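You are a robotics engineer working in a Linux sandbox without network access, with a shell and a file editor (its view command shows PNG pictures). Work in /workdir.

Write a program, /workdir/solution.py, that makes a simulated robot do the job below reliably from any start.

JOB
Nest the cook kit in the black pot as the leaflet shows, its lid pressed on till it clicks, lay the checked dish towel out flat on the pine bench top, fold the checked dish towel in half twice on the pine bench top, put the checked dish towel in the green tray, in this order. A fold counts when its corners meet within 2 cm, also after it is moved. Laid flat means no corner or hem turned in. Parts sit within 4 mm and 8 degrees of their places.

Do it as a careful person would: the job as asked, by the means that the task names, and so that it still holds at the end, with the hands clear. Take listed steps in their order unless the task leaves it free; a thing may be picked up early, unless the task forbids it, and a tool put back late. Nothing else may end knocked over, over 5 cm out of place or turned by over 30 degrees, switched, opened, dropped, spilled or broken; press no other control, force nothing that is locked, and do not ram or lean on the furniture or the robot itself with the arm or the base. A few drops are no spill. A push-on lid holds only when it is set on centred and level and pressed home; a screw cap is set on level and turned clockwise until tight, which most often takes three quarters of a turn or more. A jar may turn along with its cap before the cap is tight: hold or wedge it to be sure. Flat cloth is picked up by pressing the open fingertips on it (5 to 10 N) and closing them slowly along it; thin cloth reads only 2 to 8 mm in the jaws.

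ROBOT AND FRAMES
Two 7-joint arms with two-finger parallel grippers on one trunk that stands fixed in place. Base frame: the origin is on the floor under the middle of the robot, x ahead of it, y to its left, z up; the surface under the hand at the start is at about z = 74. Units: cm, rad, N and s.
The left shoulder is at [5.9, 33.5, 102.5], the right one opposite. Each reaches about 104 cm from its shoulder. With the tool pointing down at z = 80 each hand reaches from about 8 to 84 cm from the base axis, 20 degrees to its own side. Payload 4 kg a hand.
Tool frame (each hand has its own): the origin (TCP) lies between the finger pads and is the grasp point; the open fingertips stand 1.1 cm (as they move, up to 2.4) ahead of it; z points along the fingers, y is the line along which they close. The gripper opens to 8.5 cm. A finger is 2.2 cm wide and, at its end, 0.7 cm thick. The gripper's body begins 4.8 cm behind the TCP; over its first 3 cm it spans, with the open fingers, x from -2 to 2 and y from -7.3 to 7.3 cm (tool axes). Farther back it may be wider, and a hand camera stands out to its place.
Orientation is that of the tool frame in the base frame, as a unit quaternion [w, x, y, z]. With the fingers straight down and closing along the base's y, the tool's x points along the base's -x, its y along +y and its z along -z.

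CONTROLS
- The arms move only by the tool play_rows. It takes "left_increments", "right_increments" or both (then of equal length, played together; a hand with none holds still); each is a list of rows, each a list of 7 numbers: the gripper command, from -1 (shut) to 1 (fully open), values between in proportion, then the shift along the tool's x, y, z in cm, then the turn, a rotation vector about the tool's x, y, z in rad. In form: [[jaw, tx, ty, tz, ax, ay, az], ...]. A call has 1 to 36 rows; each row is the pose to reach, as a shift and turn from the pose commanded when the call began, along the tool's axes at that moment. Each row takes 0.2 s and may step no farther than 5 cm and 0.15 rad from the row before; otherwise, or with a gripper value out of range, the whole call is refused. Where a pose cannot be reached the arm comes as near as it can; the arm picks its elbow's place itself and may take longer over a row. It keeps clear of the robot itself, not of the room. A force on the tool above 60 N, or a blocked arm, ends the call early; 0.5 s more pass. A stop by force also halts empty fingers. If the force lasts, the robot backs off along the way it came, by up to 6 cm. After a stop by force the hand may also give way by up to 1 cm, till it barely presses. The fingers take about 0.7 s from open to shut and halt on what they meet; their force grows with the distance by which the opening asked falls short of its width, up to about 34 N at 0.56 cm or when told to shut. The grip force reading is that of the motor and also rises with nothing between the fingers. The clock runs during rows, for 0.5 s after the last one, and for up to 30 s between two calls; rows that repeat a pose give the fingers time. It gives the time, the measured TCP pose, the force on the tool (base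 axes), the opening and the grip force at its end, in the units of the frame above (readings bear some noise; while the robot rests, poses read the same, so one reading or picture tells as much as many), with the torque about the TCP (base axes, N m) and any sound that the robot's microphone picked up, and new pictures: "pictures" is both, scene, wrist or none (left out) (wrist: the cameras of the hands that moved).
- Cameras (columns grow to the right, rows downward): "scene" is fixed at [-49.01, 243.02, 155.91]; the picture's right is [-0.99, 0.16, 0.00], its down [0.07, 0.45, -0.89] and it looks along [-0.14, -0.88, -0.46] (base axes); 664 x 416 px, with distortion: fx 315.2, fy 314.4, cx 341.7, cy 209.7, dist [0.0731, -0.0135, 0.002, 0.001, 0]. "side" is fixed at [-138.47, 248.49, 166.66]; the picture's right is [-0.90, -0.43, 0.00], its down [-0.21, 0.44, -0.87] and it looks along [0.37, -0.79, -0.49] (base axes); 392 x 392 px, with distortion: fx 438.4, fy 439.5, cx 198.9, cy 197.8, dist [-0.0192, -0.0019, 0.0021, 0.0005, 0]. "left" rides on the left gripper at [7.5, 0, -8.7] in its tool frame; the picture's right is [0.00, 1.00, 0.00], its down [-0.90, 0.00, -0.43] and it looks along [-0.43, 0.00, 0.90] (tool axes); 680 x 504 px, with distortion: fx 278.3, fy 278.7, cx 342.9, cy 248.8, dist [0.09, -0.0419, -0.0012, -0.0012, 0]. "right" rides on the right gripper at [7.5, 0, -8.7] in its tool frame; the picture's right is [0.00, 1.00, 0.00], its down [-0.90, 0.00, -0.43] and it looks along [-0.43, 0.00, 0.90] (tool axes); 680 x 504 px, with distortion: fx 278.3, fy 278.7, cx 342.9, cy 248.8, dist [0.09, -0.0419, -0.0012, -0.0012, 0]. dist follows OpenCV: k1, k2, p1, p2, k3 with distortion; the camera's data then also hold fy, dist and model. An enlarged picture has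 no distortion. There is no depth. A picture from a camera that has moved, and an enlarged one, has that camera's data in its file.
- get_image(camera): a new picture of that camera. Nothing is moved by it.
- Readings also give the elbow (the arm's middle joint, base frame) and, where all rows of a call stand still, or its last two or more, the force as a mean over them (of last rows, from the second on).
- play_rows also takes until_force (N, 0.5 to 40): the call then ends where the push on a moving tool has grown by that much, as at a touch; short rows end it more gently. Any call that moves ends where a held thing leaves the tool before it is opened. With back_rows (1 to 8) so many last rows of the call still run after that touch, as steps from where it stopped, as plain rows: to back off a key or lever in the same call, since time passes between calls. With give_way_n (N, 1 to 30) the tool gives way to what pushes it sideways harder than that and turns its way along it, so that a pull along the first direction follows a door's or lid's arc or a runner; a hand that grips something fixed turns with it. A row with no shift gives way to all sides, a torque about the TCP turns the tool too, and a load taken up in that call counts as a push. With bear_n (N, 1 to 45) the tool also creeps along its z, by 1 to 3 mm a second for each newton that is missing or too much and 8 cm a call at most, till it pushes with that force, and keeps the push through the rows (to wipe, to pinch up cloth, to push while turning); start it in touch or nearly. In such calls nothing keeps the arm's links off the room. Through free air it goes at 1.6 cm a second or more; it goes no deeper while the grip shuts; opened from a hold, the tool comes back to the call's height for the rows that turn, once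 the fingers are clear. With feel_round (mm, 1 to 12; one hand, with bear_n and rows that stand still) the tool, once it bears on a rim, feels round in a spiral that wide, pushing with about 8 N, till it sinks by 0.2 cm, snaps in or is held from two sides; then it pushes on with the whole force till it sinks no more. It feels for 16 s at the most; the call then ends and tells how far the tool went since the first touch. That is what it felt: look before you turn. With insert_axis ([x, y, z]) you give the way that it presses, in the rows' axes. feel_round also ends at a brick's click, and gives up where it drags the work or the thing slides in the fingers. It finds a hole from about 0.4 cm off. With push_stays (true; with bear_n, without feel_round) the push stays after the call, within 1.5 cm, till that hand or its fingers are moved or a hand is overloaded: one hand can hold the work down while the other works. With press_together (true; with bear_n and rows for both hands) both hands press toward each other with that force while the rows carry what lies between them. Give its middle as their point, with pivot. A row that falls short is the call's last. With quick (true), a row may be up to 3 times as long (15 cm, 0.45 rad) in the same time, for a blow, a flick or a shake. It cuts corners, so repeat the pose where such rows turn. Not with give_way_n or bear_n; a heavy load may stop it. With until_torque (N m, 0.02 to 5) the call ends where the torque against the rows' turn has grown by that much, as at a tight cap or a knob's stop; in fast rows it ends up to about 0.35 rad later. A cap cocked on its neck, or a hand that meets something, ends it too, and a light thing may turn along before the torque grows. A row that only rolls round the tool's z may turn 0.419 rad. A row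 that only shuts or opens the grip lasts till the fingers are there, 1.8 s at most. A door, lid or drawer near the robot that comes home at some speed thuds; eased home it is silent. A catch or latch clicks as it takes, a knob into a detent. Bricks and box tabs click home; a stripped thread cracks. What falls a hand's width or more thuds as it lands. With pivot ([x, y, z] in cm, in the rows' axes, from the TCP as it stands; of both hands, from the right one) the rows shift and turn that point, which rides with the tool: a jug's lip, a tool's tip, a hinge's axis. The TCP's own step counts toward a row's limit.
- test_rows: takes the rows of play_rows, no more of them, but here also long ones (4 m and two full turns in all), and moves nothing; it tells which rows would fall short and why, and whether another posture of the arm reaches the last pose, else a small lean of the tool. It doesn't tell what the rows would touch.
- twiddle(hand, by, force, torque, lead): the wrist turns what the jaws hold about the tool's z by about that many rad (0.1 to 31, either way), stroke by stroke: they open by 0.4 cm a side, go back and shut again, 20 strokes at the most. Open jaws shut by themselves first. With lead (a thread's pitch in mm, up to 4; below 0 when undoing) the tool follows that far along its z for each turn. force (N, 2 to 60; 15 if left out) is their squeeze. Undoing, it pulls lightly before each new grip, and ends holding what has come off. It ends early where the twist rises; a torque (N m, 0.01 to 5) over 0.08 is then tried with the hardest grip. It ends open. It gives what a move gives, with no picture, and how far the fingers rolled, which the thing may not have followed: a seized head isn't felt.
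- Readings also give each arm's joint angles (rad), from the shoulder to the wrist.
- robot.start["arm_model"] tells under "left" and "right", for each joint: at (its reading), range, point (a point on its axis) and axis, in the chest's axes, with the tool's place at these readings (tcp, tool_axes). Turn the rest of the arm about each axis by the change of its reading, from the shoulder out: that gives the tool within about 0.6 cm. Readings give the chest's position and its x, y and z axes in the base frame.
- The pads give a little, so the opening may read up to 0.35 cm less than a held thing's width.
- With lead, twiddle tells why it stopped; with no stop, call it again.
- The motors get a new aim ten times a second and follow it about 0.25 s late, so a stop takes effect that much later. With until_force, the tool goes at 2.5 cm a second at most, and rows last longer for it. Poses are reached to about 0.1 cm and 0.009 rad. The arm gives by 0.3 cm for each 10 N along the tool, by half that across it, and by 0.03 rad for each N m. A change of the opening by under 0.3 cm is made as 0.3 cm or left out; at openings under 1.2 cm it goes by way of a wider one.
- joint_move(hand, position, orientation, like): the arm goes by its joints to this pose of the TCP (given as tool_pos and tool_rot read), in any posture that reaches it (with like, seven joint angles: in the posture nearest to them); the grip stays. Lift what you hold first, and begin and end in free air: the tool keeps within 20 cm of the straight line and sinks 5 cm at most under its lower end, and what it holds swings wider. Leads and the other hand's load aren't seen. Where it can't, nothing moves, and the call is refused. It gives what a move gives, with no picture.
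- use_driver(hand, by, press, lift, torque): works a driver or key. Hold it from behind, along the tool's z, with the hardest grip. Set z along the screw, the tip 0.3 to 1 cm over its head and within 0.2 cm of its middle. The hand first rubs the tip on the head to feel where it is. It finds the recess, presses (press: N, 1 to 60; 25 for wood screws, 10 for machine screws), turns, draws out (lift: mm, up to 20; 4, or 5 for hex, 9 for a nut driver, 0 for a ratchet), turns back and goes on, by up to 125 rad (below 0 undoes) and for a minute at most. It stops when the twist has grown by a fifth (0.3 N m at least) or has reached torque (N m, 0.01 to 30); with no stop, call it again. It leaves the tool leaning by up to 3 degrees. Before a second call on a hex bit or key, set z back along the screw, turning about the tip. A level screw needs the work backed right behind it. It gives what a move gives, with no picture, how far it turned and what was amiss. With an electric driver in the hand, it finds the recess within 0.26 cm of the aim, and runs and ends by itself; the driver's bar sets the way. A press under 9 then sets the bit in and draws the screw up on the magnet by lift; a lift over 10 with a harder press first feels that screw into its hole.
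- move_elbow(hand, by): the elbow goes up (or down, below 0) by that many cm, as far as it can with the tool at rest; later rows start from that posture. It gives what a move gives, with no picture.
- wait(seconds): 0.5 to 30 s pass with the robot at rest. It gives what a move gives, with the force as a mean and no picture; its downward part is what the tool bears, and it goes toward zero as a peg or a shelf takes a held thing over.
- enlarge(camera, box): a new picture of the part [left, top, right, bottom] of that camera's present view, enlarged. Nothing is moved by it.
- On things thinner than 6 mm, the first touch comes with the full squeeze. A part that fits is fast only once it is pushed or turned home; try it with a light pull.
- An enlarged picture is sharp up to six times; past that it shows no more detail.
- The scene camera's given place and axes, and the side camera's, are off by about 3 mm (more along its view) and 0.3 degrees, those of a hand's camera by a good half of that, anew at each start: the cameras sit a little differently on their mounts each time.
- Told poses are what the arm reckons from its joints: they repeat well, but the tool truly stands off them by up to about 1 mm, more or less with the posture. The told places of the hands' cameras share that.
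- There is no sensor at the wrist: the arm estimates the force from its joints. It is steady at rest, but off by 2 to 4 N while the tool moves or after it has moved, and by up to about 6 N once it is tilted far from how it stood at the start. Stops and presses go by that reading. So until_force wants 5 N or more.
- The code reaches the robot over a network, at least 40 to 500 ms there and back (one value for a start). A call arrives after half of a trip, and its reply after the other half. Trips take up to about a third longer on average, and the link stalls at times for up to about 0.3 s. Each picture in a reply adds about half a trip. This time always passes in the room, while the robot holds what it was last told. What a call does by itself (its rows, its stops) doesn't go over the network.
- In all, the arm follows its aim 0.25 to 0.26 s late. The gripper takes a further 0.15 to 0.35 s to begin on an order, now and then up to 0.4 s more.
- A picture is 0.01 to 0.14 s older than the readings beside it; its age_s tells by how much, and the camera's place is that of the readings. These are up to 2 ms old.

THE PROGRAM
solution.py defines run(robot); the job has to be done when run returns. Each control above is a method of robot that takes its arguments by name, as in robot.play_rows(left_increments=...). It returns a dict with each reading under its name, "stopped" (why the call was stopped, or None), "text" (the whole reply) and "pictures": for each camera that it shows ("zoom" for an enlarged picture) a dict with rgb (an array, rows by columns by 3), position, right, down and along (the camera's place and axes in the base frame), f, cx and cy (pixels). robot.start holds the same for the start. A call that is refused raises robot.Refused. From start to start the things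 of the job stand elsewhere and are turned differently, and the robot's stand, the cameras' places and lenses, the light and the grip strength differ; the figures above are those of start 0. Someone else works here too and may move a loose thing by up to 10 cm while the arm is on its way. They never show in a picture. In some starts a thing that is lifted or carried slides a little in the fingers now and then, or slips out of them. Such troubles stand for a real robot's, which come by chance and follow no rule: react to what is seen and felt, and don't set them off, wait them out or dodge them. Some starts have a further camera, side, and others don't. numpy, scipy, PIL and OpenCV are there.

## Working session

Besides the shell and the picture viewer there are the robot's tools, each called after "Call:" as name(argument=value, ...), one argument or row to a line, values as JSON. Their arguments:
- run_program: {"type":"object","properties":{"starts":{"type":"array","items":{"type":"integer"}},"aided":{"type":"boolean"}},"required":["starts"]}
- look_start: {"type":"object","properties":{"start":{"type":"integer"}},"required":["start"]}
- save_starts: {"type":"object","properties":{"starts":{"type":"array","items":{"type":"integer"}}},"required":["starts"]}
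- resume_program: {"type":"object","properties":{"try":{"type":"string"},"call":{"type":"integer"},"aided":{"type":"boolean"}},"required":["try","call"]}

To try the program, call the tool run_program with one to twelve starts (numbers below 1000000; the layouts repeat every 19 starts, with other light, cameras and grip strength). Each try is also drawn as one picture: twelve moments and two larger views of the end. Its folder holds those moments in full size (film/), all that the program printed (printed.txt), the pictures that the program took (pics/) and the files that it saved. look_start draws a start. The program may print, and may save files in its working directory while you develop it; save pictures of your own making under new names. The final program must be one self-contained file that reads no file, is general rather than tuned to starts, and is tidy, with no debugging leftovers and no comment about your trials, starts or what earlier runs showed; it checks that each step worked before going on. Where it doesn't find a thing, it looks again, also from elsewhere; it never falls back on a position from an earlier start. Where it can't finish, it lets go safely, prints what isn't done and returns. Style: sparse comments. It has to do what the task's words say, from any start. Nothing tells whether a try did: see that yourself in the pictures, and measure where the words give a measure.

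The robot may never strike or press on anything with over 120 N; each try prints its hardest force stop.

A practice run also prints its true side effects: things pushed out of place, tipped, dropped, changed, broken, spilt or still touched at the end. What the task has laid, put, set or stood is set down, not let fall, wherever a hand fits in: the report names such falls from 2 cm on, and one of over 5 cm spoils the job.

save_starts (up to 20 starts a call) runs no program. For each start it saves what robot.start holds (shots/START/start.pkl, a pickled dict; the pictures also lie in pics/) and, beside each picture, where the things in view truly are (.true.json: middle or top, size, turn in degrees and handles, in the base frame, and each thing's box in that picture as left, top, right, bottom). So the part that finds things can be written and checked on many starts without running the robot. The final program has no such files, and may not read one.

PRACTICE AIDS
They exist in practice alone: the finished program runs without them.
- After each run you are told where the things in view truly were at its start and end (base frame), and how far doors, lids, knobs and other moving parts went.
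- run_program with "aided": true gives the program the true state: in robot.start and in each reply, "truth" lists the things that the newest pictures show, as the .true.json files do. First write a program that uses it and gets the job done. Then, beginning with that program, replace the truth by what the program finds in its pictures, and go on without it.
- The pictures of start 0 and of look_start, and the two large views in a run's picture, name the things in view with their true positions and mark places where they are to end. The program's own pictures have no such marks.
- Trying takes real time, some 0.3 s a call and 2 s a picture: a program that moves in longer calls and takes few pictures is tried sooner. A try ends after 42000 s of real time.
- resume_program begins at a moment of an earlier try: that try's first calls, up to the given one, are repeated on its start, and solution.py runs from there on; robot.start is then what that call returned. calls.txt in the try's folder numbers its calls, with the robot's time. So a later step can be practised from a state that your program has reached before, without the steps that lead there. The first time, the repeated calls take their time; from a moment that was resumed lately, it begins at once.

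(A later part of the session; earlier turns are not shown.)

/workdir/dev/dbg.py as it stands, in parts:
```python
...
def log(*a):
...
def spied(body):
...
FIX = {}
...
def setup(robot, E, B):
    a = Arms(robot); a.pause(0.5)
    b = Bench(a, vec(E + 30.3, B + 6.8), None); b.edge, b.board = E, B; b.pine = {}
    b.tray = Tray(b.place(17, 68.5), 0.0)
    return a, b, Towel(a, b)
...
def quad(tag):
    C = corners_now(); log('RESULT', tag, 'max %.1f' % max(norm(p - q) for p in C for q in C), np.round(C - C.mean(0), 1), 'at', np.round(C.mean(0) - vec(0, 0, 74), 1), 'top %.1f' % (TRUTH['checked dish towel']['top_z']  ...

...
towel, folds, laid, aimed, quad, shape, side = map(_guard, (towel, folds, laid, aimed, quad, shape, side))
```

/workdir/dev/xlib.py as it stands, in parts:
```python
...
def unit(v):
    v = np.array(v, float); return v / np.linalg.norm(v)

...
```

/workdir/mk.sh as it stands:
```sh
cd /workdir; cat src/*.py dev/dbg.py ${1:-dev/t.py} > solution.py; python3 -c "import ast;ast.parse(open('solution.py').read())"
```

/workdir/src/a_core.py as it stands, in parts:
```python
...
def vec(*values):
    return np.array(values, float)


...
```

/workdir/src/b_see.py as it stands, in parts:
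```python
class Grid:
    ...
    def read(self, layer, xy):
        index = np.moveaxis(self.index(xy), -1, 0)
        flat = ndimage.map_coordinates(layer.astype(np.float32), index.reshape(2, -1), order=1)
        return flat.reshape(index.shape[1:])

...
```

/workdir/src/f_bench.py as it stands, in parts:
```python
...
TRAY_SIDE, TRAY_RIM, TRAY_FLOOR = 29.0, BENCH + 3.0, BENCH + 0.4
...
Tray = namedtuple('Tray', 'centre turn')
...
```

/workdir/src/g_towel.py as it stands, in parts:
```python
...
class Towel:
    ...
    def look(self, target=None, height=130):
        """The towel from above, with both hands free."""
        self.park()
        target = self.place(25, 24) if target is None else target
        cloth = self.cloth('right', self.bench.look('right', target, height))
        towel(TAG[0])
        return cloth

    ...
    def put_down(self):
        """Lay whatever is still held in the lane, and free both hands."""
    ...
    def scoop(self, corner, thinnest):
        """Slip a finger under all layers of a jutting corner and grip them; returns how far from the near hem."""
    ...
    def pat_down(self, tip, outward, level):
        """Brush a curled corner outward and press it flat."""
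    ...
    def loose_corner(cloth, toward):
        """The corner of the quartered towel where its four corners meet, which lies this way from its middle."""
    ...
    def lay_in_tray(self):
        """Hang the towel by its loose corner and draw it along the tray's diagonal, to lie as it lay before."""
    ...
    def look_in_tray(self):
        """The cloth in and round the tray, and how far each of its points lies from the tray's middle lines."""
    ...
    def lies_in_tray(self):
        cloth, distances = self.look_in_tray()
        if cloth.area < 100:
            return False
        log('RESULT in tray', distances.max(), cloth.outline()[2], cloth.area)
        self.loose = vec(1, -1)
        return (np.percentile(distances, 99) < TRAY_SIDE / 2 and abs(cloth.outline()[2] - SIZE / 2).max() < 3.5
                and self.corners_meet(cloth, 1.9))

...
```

```bash
cd /workdir && cat src/a_core.py; cat dev/dbg.py
```

```text
"""Nest the cook kit, then flatten the dish towel, fold it twice and lay it in the tray."""
from collections import namedtuple
from functools import partial
from itertools import permutations

import cv2
import numpy as np
from scipy import ndimage, optimize
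from scipy.spatial.transform import Rotation

BENCH = 74.0
HANDS = ('left', 'right')
SIDE = {'left': 1.0, 'right': -1.0}
SHOULDER = {hand: np.array([5.9, 33.5 * SIDE[hand], 102.5]) for hand in HANDS}
UPPER_ARM, FOREARM, WRIST_LENGTH = 42.1, 31.4, 31.0
WRIST_RANGE, WRIST_BEND = (25.4, 72.6), 1.92
CAMERA_OUT, CAMERA_BACK = 7.5, 8.7
OPEN = 8.5
DOWN = np.diag([-1.0, 1.0, -1.0])


class Failed(Exception):
    """A step cannot be finished."""


# ---------------------------------------------------------------- geometry

def vec(*values):
    return np.array(values, float)


def at(xy, z):
    return vec(xy[0], xy[1], z)


def norm(v):
    return float(np.linalg.norm(v))


def unit(v):
    return np.asarray(v, float) / max(norm(v), 1e-9)


def heading(angle):
    return vec(np.cos(angle), np.sin(angle))


def angle_of(v):
    return float(np.arctan2(v[1], v[0]))


def across(v):
    return vec(-v[1], v[0])


def wrap(angle, near=0.0, period=2 * np.pi):
    return near + (angle - near + period / 2) % period - period / 2


def tip_ahead(gap):
    """How far the fingertips stand ahead of the TCP at this opening."""
    return np.sqrt(5.75 ** 2 - (gap / 2 - 0.57) ** 2) - 3.32


class Pose(namedtuple('Pose', 'p yaw gap lean', defaults=[(0.0, 0.0)])):
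    """TCP place, turn about the vertical, opening, and the way the fingers lean (rad).

    At yaw 0 the fingers close along y and the camera stands out toward -x.
    """

    @property
    def matrix(self):
        tilt = Rotation.from_rotvec([self.lean[1], -self.lean[0], 0.0])
        return (tilt * Rotation.from_euler('z', self.yaw)).as_matrix() @ DOWN

    def but(self, **changes):
        return self._replace(**changes)

    def shifted(self, x=0.0, y=0.0, z=0.0):
        return self.but(p=self.p + vec(x, y, z))

    def blend(self, other, t):
        return Pose(self.p + (other.p - self.p) * t, self.yaw + (other.yaw - self.yaw) * t, other.gap,
                    np.add(self.lean, np.subtract(other.lean, self.lean) * t))


def easy_yaw(hand, xy):
    """The yaw in the middle of the wrist's range: the camera points away from the shoulder."""
    return angle_of(np.subtract(xy[:2], SHOULDER[hand][:2])) + np.pi * SIDE[hand]


def unwound(hand, pose):
    return pose.but(yaw=wrap(pose.yaw, easy_yaw(hand, pose.p)))


def twist(hand, xy, yaw):
    return abs(wrap(yaw - easy_yaw(hand, xy)))


def wrist_offset(hand, pose):
    return pose.p - pose.matrix[:, 2] * WRIST_LENGTH - SHOULDER[hand]


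def reachable(hand, pose):
    """Whether the wrist is in the arm's range, and not bent too far with the elbow up."""
    offset = wrist_offset(hand, pose)
    distance = norm(offset)
    if not WRIST_RANGE[0] <= distance <= WRIST_RANGE[1]:
        return False
    dip = np.arccos((distance ** 2 + FOREARM ** 2 - UPPER_ARM ** 2) / (2 * distance * FOREARM))
    slope = np.arcsin(offset[2] / distance) - dip
    return at(unit(offset[:2]) * np.cos(slope), np.sin(slope)) @ pose.matrix[:, 2] > np.cos(WRIST_BEND)


def within_reach(hand, pose, limit=0.9):
    """The pose with the least further lean that the arm can reach."""
    outward = unit((pose.p - SHOULDER[hand])[:2])
    way = -outward if norm(wrist_offset(hand, pose)) < WRIST_RANGE[0] else outward
    for lean in np.arange(0.0, limit, 0.02):
        leaned = pose.but(lean=np.add(pose.lean, way * lean))
        if reachable(hand, leaned):
            break
    return leaned


def camera_pose(hand, xy, height, yaw, gap=OPEN):
    """The pose that puts the hand's camera at this place, looking down."""
    pose = Pose(at(xy, height), yaw, gap)
    for _ in range(3):
        pose = pose.but(p=at(xy, height) - pose.matrix @ vec(CAMERA_OUT, 0.0, -CAMERA_BACK))
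        pose = within_reach(hand, pose.but(lean=(0.0, 0.0)))
    return pose


def aimed_pose(hand, target, height, yaw=np.pi):
    """The pose that has this place on the bench in the middle of the camera's free view."""
    xy = vec(*target[:2])
    for _ in range(8):
        pose = camera_pose(hand, xy, height, yaw)
        ray = pose.matrix @ vec(-0.155, 0.0, 1.0)
        xy += 0.5 * (target[:2] - xy - ray[:2] * (BENCH - height) / ray[2])
    return pose


# ---------------------------------------------------------------- pictures

class View:
    """A picture with its camera."""

    def __init__(self, picture, correction=(0.0, 0.0, 0.0)):
        self.rgb = np.asarray(picture['rgb'], np.float32)
        self.origin = np.asarray(picture['position'], float) + correction
        self.axes = np.array([picture['right'], picture['down'], picture['along']], float)
        self.focal = vec(picture['f'], picture.get('fy', picture['f']))
        self.centre = vec(picture['cx'], picture['cy'])
        self.dist = np.asarray(picture.get('dist', np.zeros(5)), float)

    def project(self, points):
        local = (np.asarray(points, float) - self.origin) @ self.axes.T
        depth = np.maximum(local[..., 2], 1e-3)
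        x, y = local[..., 0] / depth, local[..., 1] / depth
        r2 = x * x + y * y
        k1, k2, p1, p2, k3 = self.dist
        radial = 1 + r2 * (k1 + r2 * (k2 + r2 * k3))
        u = x * radial + 2 * p1 * x * y + p2 * (r2 + 2 * x * x)
        v = y * radial + p1 * (r2 + 2 * y * y) + 2 * p2 * x * y
        pixels = np.stack([u, v], -1) * self.focal + self.centre
        pixels[r2 > 2.2] = -1e4
        return pixels

    def sample(self, points):
        """Colours at a 2-D array of points, and which of them the picture holds."""
        pixels = self.project(points).astype(np.float32)
        height, width = self.rgb.shape[:2]
        seen = (pixels >= 1).all(-1) & (pixels[..., 0] < width - 2) & (pixels[..., 1] < height - 2)
        colours = cv2.remap(self.rgb, pixels[..., 0], pixels[..., 1], cv2.INTER_LINEAR,
                            borderMode=cv2.BORDER_REPLICATE)
        return colours, seen

    def past_fingers(self, points, gap=0.0):
        """Which of the points lie in the part of the picture that the fingers leave free."""
        column, row = np.moveaxis((self.project(points) - self.centre) / self.focal, -1, 0)
        return (row < 0.13) | (row < 0.55) & (abs(column) < 0.04 * (gap - 0.8))


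# ---------------------------------------------------------------- the arms

class Arms:
    def __init__(self, robot):
        self.robot = robot
        self.last = robot.start
        self.gap = {hand: OPEN for hand in HANDS}
        self.mount = {hand: np.zeros(3) for hand in HANDS}
        self.sounds = []

    def note(self, reply):
        self.last = reply
        self.sounds += [line for line in reply['text'].splitlines() if line.startswith('heard')]
        return reply['stopped']

    def matrix(self, hand):
        w, x, y, z = self.last[hand + '_tool_rot']
        return Rotation.from_quat([x, y, z, w]).as_matrix()

    def pose(self, hand):
        matrix = self.matrix(hand)
        lean = unit(matrix[:2, 2]) * np.arccos(np.clip(-matrix[2, 2], -1, 1))
        upright = Rotation.from_rotvec([-lean[1], lean[0], 0.0]).as_matrix() @ matrix
        yaw = np.arctan2(-upright[0, 1], upright[1, 1])
        return unwound(hand, Pose(vec(*self.last[hand + '_tool_pos']), yaw, self.gap[hand], lean))

    def width(self, hand):
        return self.last[hand + '_finger_gap']

    def squeeze(self, hand):
        return self.last[hand + '_grip_force']

    def force(self, hand):
        return vec(*self.last[hand + '_force'])

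    def rows(self, hand, poses):
        p, matrix = self.pose(hand).p, self.matrix(hand)
        return [[float(np.clip(2 * pose.gap / OPEN - 1, -1, 1)), *map(float, matrix.T @ (pose.p - p)),
                 *map(float, Rotation.from_matrix(matrix.T @ pose.matrix).as_rotvec())] for pose in poses]

    def paths(self, legs, step, turn_step=0.13):
        """Rows along straight legs, each a {hand: pose}."""
        here = {hand: self.pose(hand) for hand in legs[0]}
        paths = {hand: [] for hand in here}
        for leg in legs:
            leg = {hand: unwound(hand, goal) for hand, goal in leg.items()}
            count = 1
            for hand, goal in leg.items():
                turn = abs(goal.yaw - here[hand].yaw) + norm(np.subtract(goal.lean, here[hand].lean))
                count = max(count, int(np.ceil(max(norm(goal.p - here[hand].p) / step, turn / turn_step))))
            for hand, goal in leg.items():
                paths[hand] += [here[hand].blend(goal, (i + 1) / count) for i in range(count)]
                here[hand] = goal
        return paths

    def play(self, paths, **options):
        """Run equally long lists of poses; returns why they were stopped, or None."""
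        while any(paths.values()):
            paths = self.paths([{hand: path[i] for hand, path in paths.items()}
                                for i in range(len(next(iter(paths.values()))))], 4.9, 0.148)
            part = {hand: path[:21] for hand, path in paths.items()}
            paths = {hand: path[21:] for hand, path in paths.items()}
            stopped = self.note(self.robot.play_rows(
                **{hand + '_increments': self.rows(hand, path) for hand, path in part.items()}, **options))
            self.gap.update({hand: path[-1].gap for hand, path in part.items()})
            if stopped:
                return stopped
            if 'out of reach' in self.last['text'] and any(
                    norm(self.pose(hand).p - path[-1].p) > 1.5 for hand, path in part.items()):
                return 'out of reach'
        return None

    def both(self, *legs, step=4.0, **options):
        return self.play(self.paths(legs, step), **options)

    def move(self, hand, *poses, step=4.0, **options):
        return self.both(*[{hand: pose} for pose in poses], step=step, **options)

    def jaws(self, hands, gaps, **options):
        rows = [[float(np.clip(2 * gap / OPEN - 1, -1, 1))] + [0.0] * 6 for gap in gaps]
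        self.gap.update({hand: gaps[-1] for hand in hands})
        return self.note(self.robot.play_rows(**{hand + '_increments': rows for hand in hands}, **options))

    def travel(self, hand, goal, height, **options):
        """Up to the height, across, and down to the goal."""
        here = self.pose(hand)
        poses = [within_reach(hand, goal.but(p=at(goal.p, max(height, goal.p[2]))))]
        if here.p[2] < height - 0.5:
            poses.insert(0, within_reach(hand, here.but(p=at(here.p, height))))
        if goal.p[2] < height - 0.01:
            poses.append(within_reach(hand, goal))
        return self.move(hand, *poses, **options)

    def settle(self, hand, goal):
        """Take out what a move left over."""
        if norm(goal.p - self.pose(hand).p) > 0.07:
            self.move(hand, goal)

    def pause(self, seconds):
        self.note(self.robot.wait(seconds=seconds))

    def square_up(self, hand, pose):
        """Go to a pose in free air by the joints, with the elbow up and the wrist unwound."""
        pose = unwound(hand, pose)
        easy = easy_yaw(hand, pose.p)
        like = [-SIDE[hand] * wrap(easy - np.pi), 0.4, 0.0, 1.5, 0.0, 1.3, SIDE[hand] * (easy - pose.yaw)]
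        x, y, z, w = map(float, Rotation.from_matrix(pose.matrix).as_quat())
        try:
            self.note(self.robot.joint_move(hand=hand, position=pose.p.tolist(), orientation=[w, x, y, z],
                                            like=[float(angle) for angle in like]))
        except self.robot.Refused:
            log('square_up refused')
            self.move(hand, pose.but(gap=self.gap[hand]))

    def look(self, hand, box=None):
        if box is None:
            picture = self.robot.get_image(camera=hand)['pictures'][hand]
        else:
            picture = self.robot.enlarge(camera=hand, box=[int(v) for v in box])['pictures']['zoom']
        return View(picture, self.matrix(hand) @ self.mount[hand])

# ================================================================ development hooks
import pickle, traceback, os, time as _time
KEEP, TRUTH, TAG = [], {}, ['']

class Spy:
    def __init__(s, robot):
        s._r = robot; s.Refused = robot.Refused; s.start = robot.start; s.now = dict(robot.start); s._note(robot.start); s.n = 0
    def _note(s, r):
        for t in r.get('truth') or []: TRUTH[t['name']] = t
        if 'left_tool_pos' in r: s.now = {k: v for k, v in r.items() if k not in ('pictures', 'truth', 'arm_model')}
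        if r.get('pictures'):
            pics = {k: dict(p, rgb=cv2.imencode('.jpg', np.ascontiguousarray(p['rgb']), [cv2.IMWRITE_JPEG_QUALITY, 96, cv2.IMWRITE_JPEG_SAMPLING_FACTOR, cv2.IMWRITE_JPEG_SAMPLING_FACTOR_444])[1]) for k, p in r['pictures'].items() if k not in ('scene', 'side')}
            KEEP.append({'pictures': pics, 'truth': r.get('truth'), 'last': s.now, 'tag': TAG[0]})
        for x in (r.get('text') or '').split('\n'):
            if 'out of reach' in x or 'heard' in x or ('stopped' in x and 'force on the tool changed' not in x): log('   !!', x[:170])
        return r
    def __getattr__(s, name):
        f = getattr(s._r, name)
        def call(**kw):
            s.n += name != 'test_rows'
            return s._note(f(**kw)) if name != 'test_rows' else f(**kw)
        return call

SPY, LOG = [None], []
def log(*a):
    s = SPY[0]
    def f(v):
        if isinstance(v, (np.ndarray, list, tuple)):
            try: return str(np.round(np.array(v, float), 2).tolist())
            except Exception: return str(v)
        return f'{v:.2f}' if isinstance(v, (float, np.floating)) else str(v)
    LOG.append((f"[{s.n} {s.now.get('time', 0):.0f}s p{len(KEEP) - 1}] " if s else '') + ' '.join(f(v) for v in a))

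def spied(body):
    def run(robot):
        SPY[0] = Spy.__new__(Spy); SPY[0].n = 0; SPY[0].now = {}; SPY[0].__init__(robot)
        try:
            body(SPY[0])
        except Exception:
            log(traceback.format_exc()); print(traceback.format_exc().strip().split('\n')[-1][-200:])
        finally:
            pickle.dump(KEEP, open('keep.pkl', 'wb')); open('log.txt', 'w').write('\n'.join(LOG) + '\n')
    return run

TRUE_NAME = {'pot': 'black billy pot', 'windscreen ring': 'windscreen ring', 'brass dish': 'brass dish', 'can stove': 'purple can stove', 'flame cover': 'orange flame cover', 'fuel measure': 'white fuel measure', 'lid': 'billy lid'}
def T(part): return np.array(TRUTH.get(TRUE_NAME[part.name], {}).get('centre', [np.nan] * 3)[:2])
def TZ(part): return TRUTH.get(TRUE_NAME[part.name], {}).get('centre', [np.nan] * 3)[2] - part.height / 2
def towel(tag=''):
    t = TRUTH['checked dish towel']; C = np.array(t['own_corners'])
    log(tag, 'towel', ' '.join('%.0f,%.0f,%.1f' % (c[0], c[1], c[2] - 74) for c in C), t['lies_open'], 'top %.1f' % (t['top_z'] - 74), 'sides', ' '.join('%.1f' % norm(C[i] - C[i - 1]) for i in range(4))); return C
def corners_now():
    SPY[0].get_image(camera='scene'); KEEP.pop()
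    return np.array(TRUTH['checked dish towel']['own_corners'])
def folds(tag):
    C = corners_now() if tag in ('laid', 'hang') else np.array(TRUTH['checked dish towel']['own_corners'])
    if np.ptp(C[:, :2], axis=0).max() > 20:
        C = C[np.argsort(-C[:, 1])]; P = [c[np.argsort(-c[:, 2])] for c in (C[:2], C[2:])]
        log('RESULT', tag, 'bottom-top L', np.round(P[0][1] - P[0][0], 1), 'R', np.round(P[1][1] - P[1][0], 1))
    elif tag == 'hang':
        log('RESULT', tag, np.round(C - C.mean(0), 1))
    else:
        log('  by index', np.round(C - vec(*C.mean(0)[:2], 74), 1))
        C = C[np.argsort(-C[:, 2])]
        log('RESULT', tag, 'max %.1f' % max(norm((a - b)[:2]) for a in C for b in C), np.round(C[1:] - C[0], 1))
def laid(*a):
    C = corners_now(); t = TRUTH['checked dish towel']
    log('RESULT lay', *a, t['lies_open'], 'top %.1f' % (t['top_z'] - 74), ' '.join('%.1f' % norm(C[i] - C[i - 1]) for i in range(4)))
def aimed(poses):
    if TAG[0] == 'fold1':
        C = np.array(TRUTH['checked dish towel']['own_corners'])[:, :2]
        M = [(C[i] + C[i - 1]) / 2 for i in range(4) if norm(C[i] - C[i - 1]) > 39]
        if len(M) == 2:
            tips = {h: (p.p + p.matrix[:, 2] * tip_ahead(p.gap))[:2] for h, p in poses.items()}
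            n = across(unit(M[0] - M[1])); n *= np.sign(n @ across(tips['left'] - tips['right']))
            log('RESULT aim back', [(t - M[0]) @ n for t in tips.values()])
import random as _random
VARIANT = {}
def pick(name, options):
    v = _random.SystemRandom().choice(options); log('RESULT pick', name, v) if name != 'style' else 0; return v
FIX = {}
_pick = pick
def pick(name, options): return _pick(name, [FIX[name]] if name in FIX else options)
def setup(robot, E, B):
    a = Arms(robot); a.pause(0.5)
    b = Bench(a, vec(E + 30.3, B + 6.8), None); b.edge, b.board = E, B; b.pine = {}
    b.tray = Tray(b.place(17, 68.5), 0.0)
    return a, b, Towel(a, b)
def closeups(arms):
    if FIX.get('close'):
        arms.look('right')
def show(tag):
    C = corners_now(); log('RESULT', tag, np.round(C - vec(0, 0, 74), 1), 'top %.1f' % (TRUTH['checked dish towel']['top_z'] - 74), 'max %.1f' % max(norm(p - q) for p in C for q in C)); return C
SCENE = []
def side(tag, p, half=20):
    if not SCENE: SCENE.append(View(SPY[0].get_image(camera='scene')['pictures']['scene'])); KEEP.pop()
    u, v = SCENE[0].project(np.array([p], float))[0]; old, TAG[0] = TAG[0], tag
    SPY[0].enlarge(camera='scene', box=[int(u - half), int(v - half * 0.7), int(u + half), int(v + half * 0.7)]); TAG[0] = old
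def one_fold(a, f, place, ridge, gap, press, depth, y, E, hand='right'):
    pose = pinch_pose(hand, place, ridge, gap, [], 0.0, 0.0)
    a.travel(hand, within_reach(hand, pose.shifted(z=8)), 90)
    f.pinch({hand: pose}, press, (0, 0)); show('pinched')
    tip = f.tip(hand); high = BENCH + depth + 3
    f.lead(hand, at(tip, high), step=2.0); a.pause(0.5); show('hang')
    f.lead(hand, vec(E + 20, y, high), turn=wrap(np.pi / 2 - a.pose(hand).yaw, 0, np.pi)); side('hang', (E + 20, y, 86), 26)
    f.lead(hand, vec(E - 3, y, high), step=2.5); a.pause(0.8); end = E + depth + 6
    f.lead(hand, vec(E - 3, y, high - 8), vec(end - 7, y, BENCH + 4), vec(end - 1, y, BENCH + 1.5), vec(end, y, BENCH + 0.8), step=1.5); show('laid')
    a.jaws([hand], [2.0] * 2); a.move(hand, a.pose(hand).shifted(x=2.6), step=0.7); f.withdraw([hand])
def press_slide(a, f, hand, place, yaw, gap, shift, press=3):
    pose = pinch_pose(hand, place, yaw, gap, [], 0.0, 0.0)
    a.travel(hand, within_reach(hand, pose.shifted(z=4)), 88)
    a.move(hand, pose.shifted(z=0.5), step=0.5, until_force=10)
    a.play({hand: [a.pose(hand).but(gap=gap)] * 5}, bear_n=press)
    a.move(hand, a.pose(hand).shifted(*shift), step=0.6, bear_n=press)
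    f.withdraw([hand])
def restore(a, f, spots=(10.5,)):
    for along in spots:
        C = corners_now()[:, :2]; L, R = (C[1] + C[2]) / 2, (C[0] + C[3]) / 2
        places = {'left': L + vec(along, -2.5), 'right': R + vec(along, 2.5)}
        poses = {h: pinch_pose(h, p, SIDE[h] * np.pi / 2, 8.4, [], 0.0, -0.15) for h, p in places.items()}
        a.both({h: within_reach(h, a.pose(h).but(p=p.p + vec(0, 6 * SIDE[h], 9))) for h, p in poses.items()})
        a.both(*[{h: within_reach(h, p.shifted(y=y * SIDE[h], z=r)) for h, p in poses.items()} for y, r in ((6, 9), (0, 9), (0, 2))])
        a.both({h: p.shifted(z=0.3) for h, p in poses.items()}, step=0.7, until_force=10)
        a.play({h: [a.pose(h).but(gap=8.4)] * 5 for h in HANDS}, bear_n=3)
        goal = {'left': vec(29.3, -22 + 18.2), 'right': vec(29.3, -22 - 18.2)}
        a.both({h: a.pose(h).shifted(*(goal[h] - c)) for h, c in zip(HANDS, (L, R))}, step=1.0, bear_n=3)
        f.withdraw(HANDS)
        if np.ptp(corners_now()[:, 1]) > 35: break
def shape(tag):
    C = corners_now(); P = C[:, :2]; u = (P[1] - P[0] + P[2] - P[3]) / 2; w = (P[3] - P[0] + P[2] - P[1]) / 2
    log('RESULT', tag, 'shear %.2f' % (w @ unit(u)), 'diag', [norm(P[0] - P[2]), norm(P[1] - P[3])]); return P
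def quad(tag):
    C = corners_now(); log('RESULT', tag, 'max %.1f' % max(norm(p - q) for p in C for q in C), np.round(C - C.mean(0), 1), 'at', np.round(C.mean(0) - vec(0, 0, 74), 1), 'top %.1f' % (TRUTH['checked dish towel']['top_z'] - 74))

def _guard(f):
    def g(*a, **k): return f(*a, **k) if TRUTH else None
    return g
towel, folds, laid, aimed, quad, shape, side = map(_guard, (towel, folds, laid, aimed, quad, shape, side))
```

```bash
cd /workdir && cat src/d_cloth.py src/f_bench.py
```

```text
# ---------------------------------------------------------------- seeing the towel

PITCH = 3.96
CHECKS = np.array([9, 11])
SIZE = CHECKS * PITCH
WHITE, PALE, DARK = 0.3, 0.75, 1.04

# A corner: its tip, the directions of its short and its long hem, and how unlike a flat corner it looks.
Corner = namedtuple('Corner', 'tip hems flaw')


def weave(along, over):
    """The towel's blueness at a place measured from a crossing, along and across the dark stripe."""
    pale, dark = (ramp(abs(wrap(distance, 0.0, PITCH)), 0.8, 0.35) for distance in (along, over))
    return WHITE + np.maximum(pale * (PALE - WHITE), dark * (DARK - WHITE))


def widened(grid, mask, radius):
    return ndimage.distance_transform_edt(~mask) * grid.cell <= radius


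class Cloth:
    """What a picture shows of the towel, taken as lying on the bench."""

    def __init__(self, view, pine, low, high, gap=OPEN, z=BENCH + 0.3):
        self.grid = grid = Grid(low, high, 0.2)
        points = grid.points(z)
        colours, seen = view.sample(points)
        self.seen = seen & view.past_fingers(points, gap)
        tint = tints(colours, pine)
        self.blue = np.clip(tint[..., BLUE] - tint[..., RED], 0, DARK) * ramp(tint[..., BLUE], -0.1, 0.05) * self.seen
        self.stripes = ndimage.binary_opening((self.blue > 0.55) & (tint[..., BLUE] > 0.3), iterations=1)
        labels, count = ndimage.label(~widened(grid, ~widened(grid, self.stripes, 2.4), 2.4))
        sizes = np.bincount(labels[self.stripes], minlength=count + 2)[1:]
        self.mask = ndimage.binary_fill_holes(labels == sizes.argmax() + 1)
        self.area = self.mask.sum() * grid.cell ** 2
        self.points = grid.xy[self.mask]

    def best_matches(self, scores, floor, spacing):
        """Places, layer numbers and values of the local best of a stack of score maps."""
        best, which = scores.max(0), scores.argmax(0)
        peaks = (best == ndimage.maximum_filter(best, int(spacing / self.grid.cell))) & (best > floor)
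        return zip(self.grid.xy[peaks], which[peaks], best[peaks])

    def crossings(self):
        """Places where two stripes cross flat, and the dark stripe's direction at each."""
        offsets, weight = self.grid.disc(1.7)
        mean = correlate(self.blue, weight)
        spread = np.sqrt(np.maximum(correlate(self.blue ** 2, weight) - mean ** 2, 0.02))
        angles, scores = np.arange(30) * np.pi / 30, []
        for angle in angles:
            pattern = weave(offsets @ heading(angle), offsets @ across(heading(angle)))
            pattern -= (pattern * weight).sum()
            scores.append(correlate(self.blue, pattern * weight / np.sqrt((pattern ** 2 * weight).sum())) / spread)
        found = list(self.best_matches(np.array(scores) * self.mask, 0.78, 4.6))
        return np.reshape([xy for xy, _, _ in found], (-1, 2)), [heading(angles[k]) for _, k, _ in found]

    def lattice(self):
        """The largest unbroken patch of crossings, as an array of places by column and row (nan: none)."""
        places, ways = self.crossings()
        free, best = set(range(len(places))), {(0, 0): vec(np.nan, np.nan)}
        while free:
            first = free.pop()
            patch, queue = {(0, 0): places[first]}, [((0, 0), ways[first])]
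            for cell, way in queue:
                for step in ((1, 0), (-1, 0), (0, 1), (0, -1)):
                    onward = step[0] * way + step[1] * across(way)
                    offsets = places - patch[cell]
                    misses = np.hypot((offsets @ onward - PITCH + 0.3) / 1.1, offsets @ across(onward) / 1.2)
                    k, there = misses.argmin(), (cell[0] + step[0], cell[1] + step[1])
                    if misses[k] < 1 and k in free and there not in patch and abs(ways[k] @ way) > 0.85:
                        free.remove(k)
                        patch[there] = places[k]
                        queue.append((there, ways[k] * np.sign(ways[k] @ way)))
            best = max(best, patch, key=len)
        cells = np.array(list(best)) - np.min(list(best), axis=0)
        lattice = np.full((*(cells.max(0) + 1), 2), np.nan)
        lattice[tuple(cells.T)] = list(best.values())
        return lattice

    def corners(self):
        """The corners that lie fairly flat with bare bench beside them, best first."""
        offsets, _ = self.grid.disc(5.6)
        shapes, flaws = [], []
        for angle in np.arange(48) * np.pi / 24:
            ways = heading(angle), across(heading(angle))
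            a, b = offsets @ ways[0], offsets @ ways[1]
            inside = ramp(np.minimum(a, b) + PITCH / 2, -0.2, 0.2)
            weight = np.maximum(abs(a + 0.1), abs(b + 0.1)) < 2.9
            beside = (abs(np.minimum(a, b) + 3.4) < 0.6) & (np.maximum(a, b) < 3.5)
            weight = weight / weight.sum()
            energy = correlate(self.blue ** 2, weight)
            clutter = correlate(self.stripes | ~self.seen, beside / beside.sum())
            for hems, pattern in ((ways, weave(a, b) * inside), (ways[::-1], weave(b, a) * inside)):
                error = energy - 2 * correlate(self.blue, weight * pattern) + (weight * pattern ** 2).sum()
                flaws.append(np.sqrt(np.maximum(error, 0)) + clutter)
                shapes.append(hems)
        found = [Corner(xy - PITCH / 2 * (shapes[k][0] + shapes[k][1]), shapes[k], -float(score))
                 for xy, k, score in self.best_matches(-np.array(flaws) - ~self.mask, -0.25, 8.0)]
        return sorted(found, key=lambda corner: corner.flaw)

    def short_stubs(self, lattice):
        """How many stripes end short of where the hem should be."""
        count = 0
        for rows in (lattice, lattice[::-1], lattice.swapaxes(0, 1), lattice.swapaxes(0, 1)[::-1]):
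            outer = np.where(np.isnan(rows[0]), 2 * rows[1] - rows[2], rows[0])
            inner = np.where(np.isnan(rows[1]), (outer + rows[2]) / 2, rows[1])
            for end, before in zip(outer[1:-1], inner[1:-1]):
                way = unit(end - before)
                spots = end + 1.4 * way + np.outer([-0.4, 0.0, 0.4], across(way))
                count += not (np.isfinite(spots).all() and self.grid.read(self.blue, spots).max() > 0.5)
        return count

    def jut(self, rows):
        """How far any layer's stripes reach past the hem that belongs to the first of these rows of crossings."""
        steps, reaches = np.arange(0.8, 6.0, 0.05), []
        for end, before in zip(rows[0], rows[1]):
            if np.isfinite(end + before).all():
                way = unit(end - before)
                spots = end + steps[:, None, None] * way + np.outer(np.linspace(-1.5, 1.5, 13), across(way))
                blue = self.grid.read(self.blue, spots).max(1)
                reaches.append(steps[blue > (WHITE + blue[0]) / 2].max(initial=0.0))
        return float(np.median(reaches or [0.0])) + 0.12 - PITCH / 2

    def fan(self, corner):
        """How far any layer sticks out past this corner of the top one, against each of its hems."""
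        steps, reaches = np.arange(-1.5, 4.0, 0.05), []
        for inward, along in (corner.hems, corner.hems[::-1]):
            spots = corner.tip - steps[:, None, None] * inward + np.outer(np.linspace(-2, 2.5, 24), along)
            covered = (self.grid.read(self.blue, spots) > 0.6 * WHITE).sum(1) >= 3
            reaches.append(steps[np.argmin(covered) if not covered.all() else -1])
        return vec(*reaches)

    def shift_from(self, earlier, place):
        """How far the cloth round this place has moved since an earlier picture, or None if it is unlike."""
        offsets = np.moveaxis(np.mgrid[-30:31, -30:31], 0, -1) * 0.2
        shared = self.grid.read(self.seen, place + offsets) > 0.99
        now = self.grid.read(blur(self.blue, 1.5), place + offsets)[shared]
        before = blur(earlier.blue, 1.0)
        best = np.zeros(2)
        for step in (0.25, 0.04):
            shifts = best + np.moveaxis(np.mgrid[-5:6, -5:6], 0, -1).reshape(-1, 2) * step
            scores = [np.nan_to_num(np.corrcoef(now, earlier.grid.read(before, place + offsets[shared] - shift))[0, 1])
                      for shift in shifts]
            best = shifts[np.argmax(scores)]
        log('  shift', best, max(scores))
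        return best if max(scores) > 0.6 else None

    def outline(self):
        """The smallest rectangle round the cloth: its middle, the way of its shorter sides, and its sides."""
        middle, sides, degrees = cv2.minAreaRect(self.points.astype(np.float32))
        angle = np.radians(degrees) + np.pi / 2 * (sides[1] < sides[0])
        return vec(*middle), heading(wrap(angle, 0.0, np.pi)), np.sort(sides)


def sheet_fit(lattice, cell):
    """The place of a lattice cell and the steps along columns and rows there, from the crossings round it."""
    cells = np.argwhere(np.isfinite(lattice[..., 0]))
    weight = np.exp(-np.linalg.norm(cells - cell, axis=1) / 0.8)[:, None]
    terms = np.column_stack([np.ones(len(cells)), cells - cell])
    return np.linalg.lstsq(terms * weight, lattice[tuple(cells.T)] * weight, rcond=None)[0]


def facing(lattice):
    """The lattice of a folded towel with its columns from left to right and its rows from near to far."""
    if min(lattice.shape[:2]) < 2:
        return lattice
    _, right, onward = sheet_fit(lattice, np.array(lattice.shape[:2]) / 2)
    return lattice[::-1 if right[1] > 0 else 1, ::-1 if onward[0] < 0 else 1]


def sheet_corners(lattice, found):
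    """The corners of a whole lattice: as found where they lie flat, else where they belong."""
    corners = []
    for signs in ((1, 1), (1, -1), (-1, 1), (-1, -1)):
        place, *steps = sheet_fit(lattice, np.where(np.array(signs) > 0, 0, CHECKS - 1))
        hems = tuple(sign * unit(step) for sign, step in zip(signs, steps))
        missing = np.isnan(lattice[::signs[0], ::signs[1], 0][:2, :2])
        spare = Corner(place - PITCH / 2 * (hems[0] + hems[1]), hems, 0.25 + 0.06 * missing.sum())
        near = [corner for corner in found if norm(corner.tip - spare.tip) < 2 and not missing[0, 0]]
        corners.append(near[0] if near else spare)
    return corners


def upper_corner(lattice, found):
    """The farthest corner of the layer that lies on top, or None if too little of that shows."""
    if np.isfinite(lattice[..., 0]).sum() < 8 or min(lattice.shape[:2]) < 2:
        return None
    place, *steps = sheet_fit(lattice, np.unravel_index(np.nanargmax(lattice[..., 0]), lattice.shape[:2]))
    hems = tuple(-np.sign(step[0]) * unit(step) for step in steps)
    spare = Corner(place - PITCH / 2 * (hems[0] + hems[1]), hems, 0.25)
    return next((corner for corner in found if norm(corner.tip - spare.tip) < 5), spare)


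# ---------------------------------------------------------------- the bench and the tray

TRAY_SIDE, TRAY_RIM, TRAY_FLOOR = 29.0, BENCH + 3.0, BENCH + 0.4
LANE = 54.0

Tray = namedtuple('Tray', 'centre turn')


def find_tray(view, pine):
    """The middle and turn of what the picture shows of the green tray, and whether that is all of it."""
    grid = Grid((5, -105), (95, 10), 0.2)
    colours, seen = view.sample(grid.points(TRAY_RIM))
    tint = tints(colours, pine)
    green = seen & (tint[..., BLUE] < -0.08) & (tint[..., RED] < -0.22)
    labels, _ = ndimage.label(ndimage.binary_opening(green, iterations=2))
    cells = grid.xy[labels == np.bincount(labels[labels > 0], minlength=2)[1:].argmax() + 1]
    if len(cells) * grid.cell ** 2 < 100:
        return None, False
    centre, sides, degrees = cv2.minAreaRect(cells.astype(np.float32))
    log('  tray', centre, sides, wrap(degrees, 0, 90), 'true', TRUTH.get('camp tray', {}).get('top'), TRUTH.get('camp tray', {}).get('yaw'))
    tray = Tray(vec(*centre), wrap(np.radians(degrees), 0.0, np.pi / 2))
    return tray, max(abs(side - TRAY_SIDE) for side in sides) < 1.6


def brightening(view, pine, grid, axis):
    """The change of lightness across each line of the grid, as a median along the line."""
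    colours, seen = view.sample(grid.points(BENCH))
    light = np.where(seen, tints(colours, pine)[..., LIGHT], np.nan)
    change = np.roll(light, -3, axis) - np.roll(light, 3, axis)
    profile = np.median(np.nan_to_num(change), axis=1 - axis)
    profile[:3] = profile[-3:] = 0
    return ndimage.uniform_filter1d(profile, 3)


class Bench:
    """Knows the free part of the bench top, and slides the tray out of it and back."""

    def __init__(self, arms, pot, left_pine):
        self.arms, self.pot = arms, pot
        self.pine = {'left': left_pine}
        self.edge = self.board = self.tray = self.home = None

    def place(self, out, right):
        """A place given from the bench's near edge and from the kit board's right edge."""
        return vec(self.edge + out, self.board - right)

    def look(self, hand, target, height, yaw=np.pi):
        self.arms.travel(hand, aimed_pose(hand, target, height, yaw), 92)
        view = self.arms.look(hand)
        self.pine.setdefault(hand, pine_colour(view))
        return view

    def survey(self):
        """Find the bench's near edge and the board's right edge."""
        for target in (vec(40, -16), vec(34, -6), vec(46, -24)):
            view = self.look('right', self.pot * vec(0, 1) + target, 126)
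            grid = Grid((12, self.pot[1] - 40), (42, self.pot[1] - 4), 0.25)
            rise = brightening(view, self.pine['right'], grid, 0)
            self.edge = grid.xy[np.flatnonzero(rise > 0.2).max(initial=3) - 3, 0, 0]
            grid = Grid((self.edge + 6, self.pot[1] - 26), (self.edge + 30, self.pot[1] + 10), 0.25)
            fall = -brightening(view, self.pine['right'], grid, 1)
            self.board = grid.xy[0, np.argmax(fall > 0.6 * fall.max()) + 3, 1]
            log('bench', self.edge, self.board, rise.max(), fall.max(), 'pot says', self.pot - vec(30.3, 6.8))
            if rise.max() > 0.2 and fall.max() > 0.13:
                return
        raise Failed('the free part of the bench is not found')

    def locate_tray(self, guess):
        for offset in ((0, 0), (0, 0), (0, 0), (0, -12), (0, 0), (6, 12), (0, 0)):
            aim = guess + offset
            tray, whole = find_tray(self.look('right', aim, 126), self.pine['right'])
            if whole and norm(tray.centre - aim) < 7:
                return tray
            guess = tray.centre if tray else guess
        raise Failed('the tray is not found')

    @staticmethod
    def rim_grip(tray, gap):
        """The right hand's pose astride the middle of the tray's left rim."""
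        rim = tray.centre + across(heading(tray.turn)) * (TRAY_SIDE / 2 - 0.2)
        return Pose(at(rim, TRAY_RIM - 1.6 + tip_ahead(0.0)), tray.turn + np.pi, gap)

    def slide_tray(self, goal):
        """Take the tray by its rim and slide it to the goal."""
        arms = self.arms
        for _ in range(6):
            self.tray = tray = self.locate_tray(self.tray.centre)
            if norm(tray.centre - goal.centre) < 1.5 and abs(tray.turn - goal.turn) < 0.08:
                return
            grip = self.rim_grip(tray, 3.0)
            arms.travel('right', within_reach('right', grip.shifted(z=3)), 88)
            if not arms.move('right', within_reach('right', grip), step=0.5, until_force=7):
                arms.jaws(['right'], [0.0] * 2)
                log('  rim', arms.width('right'), arms.squeeze('right'))
                if 0.12 < arms.width('right') < 1.0:
                    self.home = self.home or tray
                    stages = [Tray(tray.centre + (goal.centre - tray.centre) * vec(min(2 * t, 1), t),
                                   tray.turn + (goal.turn - tray.turn) * t) for t in (0.5, 1.0)]
                    arms.move('right', *[within_reach('right', self.rim_grip(stage, 0.0)) for stage in stages], step=1.5)
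                    self.tray = goal
                arms.jaws(['right'], [1.6] * 2)
            arms.move('right', within_reach('right', arms.pose('right').shifted(z=8)))
        raise Failed('the tray does not slide')

    def bring_tray(self, right):
        """Set the tray square and in easy reach, its left rim this far from the board."""
        self.tray = self.tray or Tray(self.place(20, 55), 0.0)
        self.slide_tray(Tray(vec(max(45.0, self.edge + 15), self.board - right - TRAY_SIDE / 2), 0.0))

    def return_tray(self):
        if self.home:
            self.slide_tray(self.home)
```

```bash
cd /workdir && python3 - <<'E'
p='src/g_towel.py'; s=open(p).read()
s=s.replace("        self.loose = vec(1, -1)\n        return (np.perc","        return (np.perc")
open(p,'w').write(s)
E
cat > dev/t_v7.py <<'E'

def body(robot):
    a, b, t = setup(robot, 21.75, 16.85)
    a.mount.update(left=vec(0.09,-0.05,0), right=vec(-0.19,-0.01,0))
    b.tray = Tray(vec(44.2, -52.0), 0.0); b.pine['left'] = None
    t.layers, t.loose, t.lane_clear = 4, vec(-1, 1), True
    FIX['close'] = True
    try:
        goal = vec(b.edge - 2.7, t.left_limit - 12)
        corner = t.loose_corner(t.look(goal + vec(10, -9), 108), t.loose)
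        quad('slid')
        t.scoop(corner._replace(hems=corner.hems[::-1]), 0.37); quad('gripped')
        t.lay_in_tray(); quad('released')
        log('RESULT lies', t.lies_in_tray())
        cloth, _ = t.look_in_tray(); c = t.loose_corner(cloth, t.loose)
        t.pat_down(c.tip, -unit(c.hems[0] + c.hems[1]), TRAY_FLOOR); quad('patted')
        log('RESULT lies', t.lies_in_tray())
    except Upset as u:
        log('UPSET', u); t.put_down()
run = spied(body)
E
sh mk.sh dev/t_v7.py; cat dev/lg.sh; ls runs | tail -15; grep -n "" runs/111_start141/log.txt | sed -n 1,200p | cut -c1-220 | grep -n -i "slid\|gripped\|laid\|stowed\|released\|checked" 
```

```text
cd /workdir; R=${1:-$(ls runs | tail -1)}; cat runs/$R*/log.txt | sed 's/^\[\([0-9]*\)[^]]*\] */\1 /; s/RESULT //; s/, /,/g' | grep -v "${2:-zzzz}" | cut -c1-170
108_start132
109_start124
110_start132
111_start136
111_start137
111_start138
111_start139
111_start140
111_start141
111_start142
111_start143
111_start144
111_start145
111_start146
111_start147
90:90:[296 588s p53] RESULT released max 1.5 [[-0.2, 0.1, 0.2], [0.0, 0.1, 0.3], [0.0, 0.1, 0.5], [0.2, -0.4, -0.9]] at [26.8, -23.0, 1.0] top 2.0
96:96:[305 605s p55] RESULT checked max 1.2 [[-0.1, 0.0, 0.1], [-0.0, 0.5, 0.1], [-0.1, -0.2, 0.3], [0.4, -0.4, -0.5]] at [26.6, -22.9, 0.6] top 2.0
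102:102:[323 637s p58] RESULT slid max 1.6 [[-0.1, 0.2, 0.2], [0.6, 0.2, 0.4], [-0.2, 0.1, 0.4], [-0.2, -0.4, -0.9]] at [19.0, -8.4, 0.2] top 2.0
105:105:[327 648s p58] RESULT gripped max 1.6 [[0.0, -0.0, 0.0], [0.6, 0.2, 0.1], [-0.3, 0.4, 0.6], [-0.3, -0.6, -0.7]] at [19.5, -8.8, 2.5] top 3.1
106:106:[335 665s p59] RESULT laid max 1.6 [[-0.0, -0.1, 0.0], [0.1, 0.8, 0.0], [0.4, -0.1, 0.5], [-0.3, -0.6, -0.6]] at [53.8, -61.2, 3.5] top 4.1
108:108:[343 675s p61] RESULT stowed max 3.5 [[-0.5, 0.2, -0.2], [0.6, 0.8, -0.2], [1.5, -0.6, -0.5], [-1.7, -0.4, 1.0]] at [55.6, -62.2, 1.0] top 3.3
114:114:[346 679s p62] RESULT checked max 3.5 [[-0.5, 0.2, -0.2], [0.6, 0.8, -0.2], [1.5, -0.6, -0.5], [-1.7, -0.4, 1.0]] at [55.6, -62.2, 1.0] top 3.3
117:117:[355 688s p64] RESULT stowed max 3.5 [[-0.5, 0.2, -0.2], [0.6, 0.8, -0.2], [1.5, -0.6, -0.5], [-1.7, -0.4, 1.0]] at [55.6, -62.2, 1.0] top 3.3
167:167:[530 1126s p83] RESULT released max 2.5 [[0.3, 0.6, 1.1], [0.2, -0.4, -1.2], [-0.4, 0.0, -0.0], [-0.2, -0.3, 0.2]] at [27.5, -22.4, 1.3] top 2.4
173:173:[539 1144s p85] RESULT checked max 1.9 [[0.2, 0.4, 0.9], [0.3, -0.2, -0.9], [-0.4, 0.1, -0.1], [-0.2, -0.2, 0.0]] at [27.4, -22.6, 1.0] top 2.1
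179:179:[557 1175s p88] RESULT slid max 3.3 [[-0.1, 0.1, 1.6], [0.8, -0.4, -1.6], [-0.2, 0.3, -0.1], [-0.4, 0.1, -0.1]] at [19.0, -8.1, -0.6] top 2.1
182:182:[561 1186s p88] RESULT gripped max 2.0 [[0.4, 0.4, 0.5], [0.0, -0.9, -1.0], [-0.1, 0.4, 0.2], [-0.3, 0.2, 0.4]] at [19.1, -8.6, 2.5] top 3.0
183:183:[568 1203s p89] RESULT laid max 2.0 [[0.3, 0.5, 0.4], [-0.6, -0.4, -1.1], [0.0, 0.0, 0.4], [0.2, -0.2, 0.4]] at [54.0, -61.5, 3.6] top 4.5
185:185:[576 1213s p91] RESULT stowed max 3.1 [[1.3, 0.3, -0.3], [-1.6, 0.1, 0.7], [0.1, -0.1, -0.0], [0.3, -0.5, -0.3]] at [55.6, -62.6, 0.8] top 4.5
191:191:[579 1216s p92] RESULT checked max 3.1 [[1.3, 0.3, -0.3], [-1.6, 0.1, 0.7], [0.1, -0.1, -0.0], [0.3, -0.5, -0.3]] at [55.6, -62.6, 0.8] top 4.5
194:194:[588 1225s p94] RESULT stowed max 3.1 [[1.3, 0.3, -0.3], [-1.6, 0.1, 0.7], [0.1, -0.1, -0.0], [0.3, -0.5, -0.3]] at [55.6, -62.6, 0.8] top 4.5
```

Call:
resume_program(
  try="111_start141",
  call=322,
  aided=true,
)

```text
start 141: the program ran to its end; ended at 706 s after 48 calls; force stops 0; side effects: camp tray was pushed out of place; picture: runs/112_start141/film.png
truly, at the start (base frame, cm): windscreen ring middle [52.5, 38.5, 77.7], turned -90.0 degrees; brass dish middle [29.6, 42.7, 75.9], turned -130.0 degrees; purple can stove middle [41.0, 42.3, 77.2], turned 83.0 degrees; orange flame cover middle [41.3, 22.5, 76.7], turned -90.0 degrees; white fuel measure middle [43.9, 29.9, 75.7], turned 157.0 degrees; billy lid middle [31.3, 25.0, 76.3], turned -90.0 degrees; checked dish towel middle [47.9, -3.9, 76.2], its own corners [[52.5, -16.9, 74.1], [45.5, -7.9, 74.1], [49.6, 10.6, 74.1], [56.9, -3.3, 74.3]], 19% lying open; pine bench top top [61.5, -5.5, 74.0], turned 90.0 degrees;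 camp tray top [41.8, -34.6, 74.4], turned -89.0 degrees; black billy pot middle [52.3, 23.8, 78.8], turned -90.0 degrees; cook kit board middle [42.5, 31.0, 75.0], turned -90.0 degrees; green tray middle [41.8, -34.6, 75.5], turned -89.0 degrees; cook kit leaflet middle [86.7, 1.6, 87.3], turned -89.0 degrees; green camp t-shirt middle [71.1, -41.0, 77.5], its own corners (two of the hem, then the upper outer ends) [[79.2, -41.5, 74.2], [71.6, -43.3, 74.1], [69.5, -31.2, 74.1], [77.2, -48.3, 74.3]], the middle of its top edge [61.9, -35.7, 74.2], 17% lying open
truly, at the end (base frame, cm): windscreen ring middle [52.4, 23.8, 78.0], turned -90.0 degrees; brass dish middle [52.5, 23.7, 76.2], turned -130.0 degrees; purple can stove middle [52.4, 23.8, 77.7], turned 83.0 degrees; orange flame cover middle [52.4, 23.8, 79.7], turned -90.0 degrees; white fuel measure middle [52.4, 23.9, 80.9], turned 157.0 degrees; billy lid middle [52.3, 23.8, 83.4], turned -90.0 degrees; checked dish towel middle [43.3, -50.1, 74.8], its own corners [[33.7, -40.9, 75.2], [34.8, -40.8, 75.2], [34.0, -40.9, 75.3], [33.2, -41.2, 74.5]], 25% lying open; pine bench top top [61.5, -5.5, 74.0], turned 90.0 degrees; camp tray top [44.1, -51.7, 74.4], turned -90.0 degrees; green tray middle [44.1, -51.7, 75.5], turned -90.0 degrees; cook kit board middle [42.5, 31.0, 75.0], turned -90.0 degrees; black billy pot middle [52.3, 23.8, 78.8], turned -90.0 degrees; green camp t-shirt middle [71.1, -41.0, 77.5], its own corners (two of the hem, then the upper outer ends) [[79.2, -41.5, 74.2], [71.6, -43.3, 74.1], [69.5, -31.2, 74.1], [77.2, -48.3, 74.3]], the middle of its top edge [61.9, -35.7, 74.2], 17% lying open
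```

```bash
cd /workdir; sh dev/lg.sh 112; cat dev/raw.py; python3 dev/raw.py - 3 500
```

```text
4 towel 19,-8,0.4 20,-8,0.6 19,-8,0.6 19,-9,-0.7 0.25 top 2.0 sides 1.3 0.6 0.8 1.4
4 loose [4.0,5.0] 20
5 slid max 1.6 [[-0.1,0.2,0.2],[0.6,0.2,0.4],[-0.2,0.1,0.4],[-0.2,-0.4,-0.9]] at [19.0,-8.4,0.2] top 2.0
8 corner grip 1.17 0.48 14.70 [19.6,-1.0,126.19]
9 gripped max 1.6 [[0.0,0.0,-0.1],[0.6,0.2,0.0],[-0.3,0.3,0.6],[-0.3,-0.6,-0.7]] at [19.5,-8.8,2.6] top 3.2
17 laid max 1.6 [[0.0,0.0,-0.1],[0.6,0.1,0.0],[-0.3,0.4,0.6],[-0.4,-0.5,-0.7]] at [34.7,-41.8,4.1] top 4.7
22 released max 1.8 [[-0.2,0.0,0.2],[0.9,0.2,0.1],[0.1,0.0,0.3],[-0.7,-0.2,-0.7]] at [34.0,-41.0,1.2] top 2.4
25 tray [44.2,-52.0] [28.4,29.2] 0.00 true [44.1,-51.7,74.4] -90.00
27 stowed max 1.8 [[-0.2,0.0,0.2],[0.9,0.2,0.1],[0.1,0.0,0.3],[-0.7,-0.2,-0.7]] at [34.0,-41.0,1.2] top 2.4
27 in tray 13.40 [17.49,21.78] 335.60
27 loose [4.0,5.0] 20
29 loose [2.0,4.0] 8
29 fan [0.75,0.4] [0.18,-0.27]
30 checked max 1.8 [[-0.2,0.0,0.2],[0.9,0.2,0.1],[0.1,0.0,0.3],[-0.7,-0.2,-0.7]] at [34.0,-41.0,1.2] top 2.4
30 lies True
33 tray [44.3,-52.1] [28.6,29.4] 0.00 true [44.1,-51.7,74.4] -90.00
35 stowed max 1.8 [[-0.2,0.0,0.2],[0.9,0.2,0.1],[0.1,0.0,0.3],[-0.7,-0.2,-0.7]] at [34.0,-41.0,1.2] top 2.4
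35 loose [4.0,5.0] 20
40 patted max 1.8 [[-0.2,0.1,0.2],[0.9,0.2,0.2],[0.1,0.1,0.2],[-0.7,-0.2,-0.5]] at [33.9,-41.0,1.0] top 2.4
43 tray [44.2,-52.0] [28.4,29.2] 0.00 true [44.1,-51.7,74.4] -90.00
45 stowed max 1.8 [[-0.2,0.1,0.2],[0.9,0.2,0.2],[0.1,0.1,0.2],[-0.7,-0.2,-0.5]] at [33.9,-41.0,1.0] top 2.4
45 in tray 13.40 [17.49,21.9] 344.56
45 loose [4.0,5.0] 20
47 loose [2.0,4.0] 8
47 fan [0.75,0.25] [0.06,-0.25]
48 checked max 1.8 [[-0.2,0.1,0.2],[0.9,0.2,0.2],[0.1,0.1,0.2],[-0.7,-0.2,-0.5]] at [33.9,-41.0,1.0] top 2.4
48 lies True
"""raw.py RUN cols width [indices]"""
exec(open('/workdir/dev/tops.py').read().split("if __name__")[0])
R = sorted(os.listdir('/workdir/runs'))[-1] if sys.argv[1] == '-' else sys.argv[1]
K = load(R); I = eval('[' + sys.argv[4] + ']') if len(sys.argv) > 4 else range(len(K)); w = int(sys.argv[3]); ims = []
for i in I:
    if i < len(K) and K[i]["pictures"] and K[i]["tag"]:
        im = bgr(pic(K[i])); ims.append(label(cv2.resize(im, (w, im.shape[0] * w // im.shape[1]), interpolation=cv2.INTER_AREA), f'{i} {K[i]["tag"]}'))
sheet(ims, int(sys.argv[2]))
```

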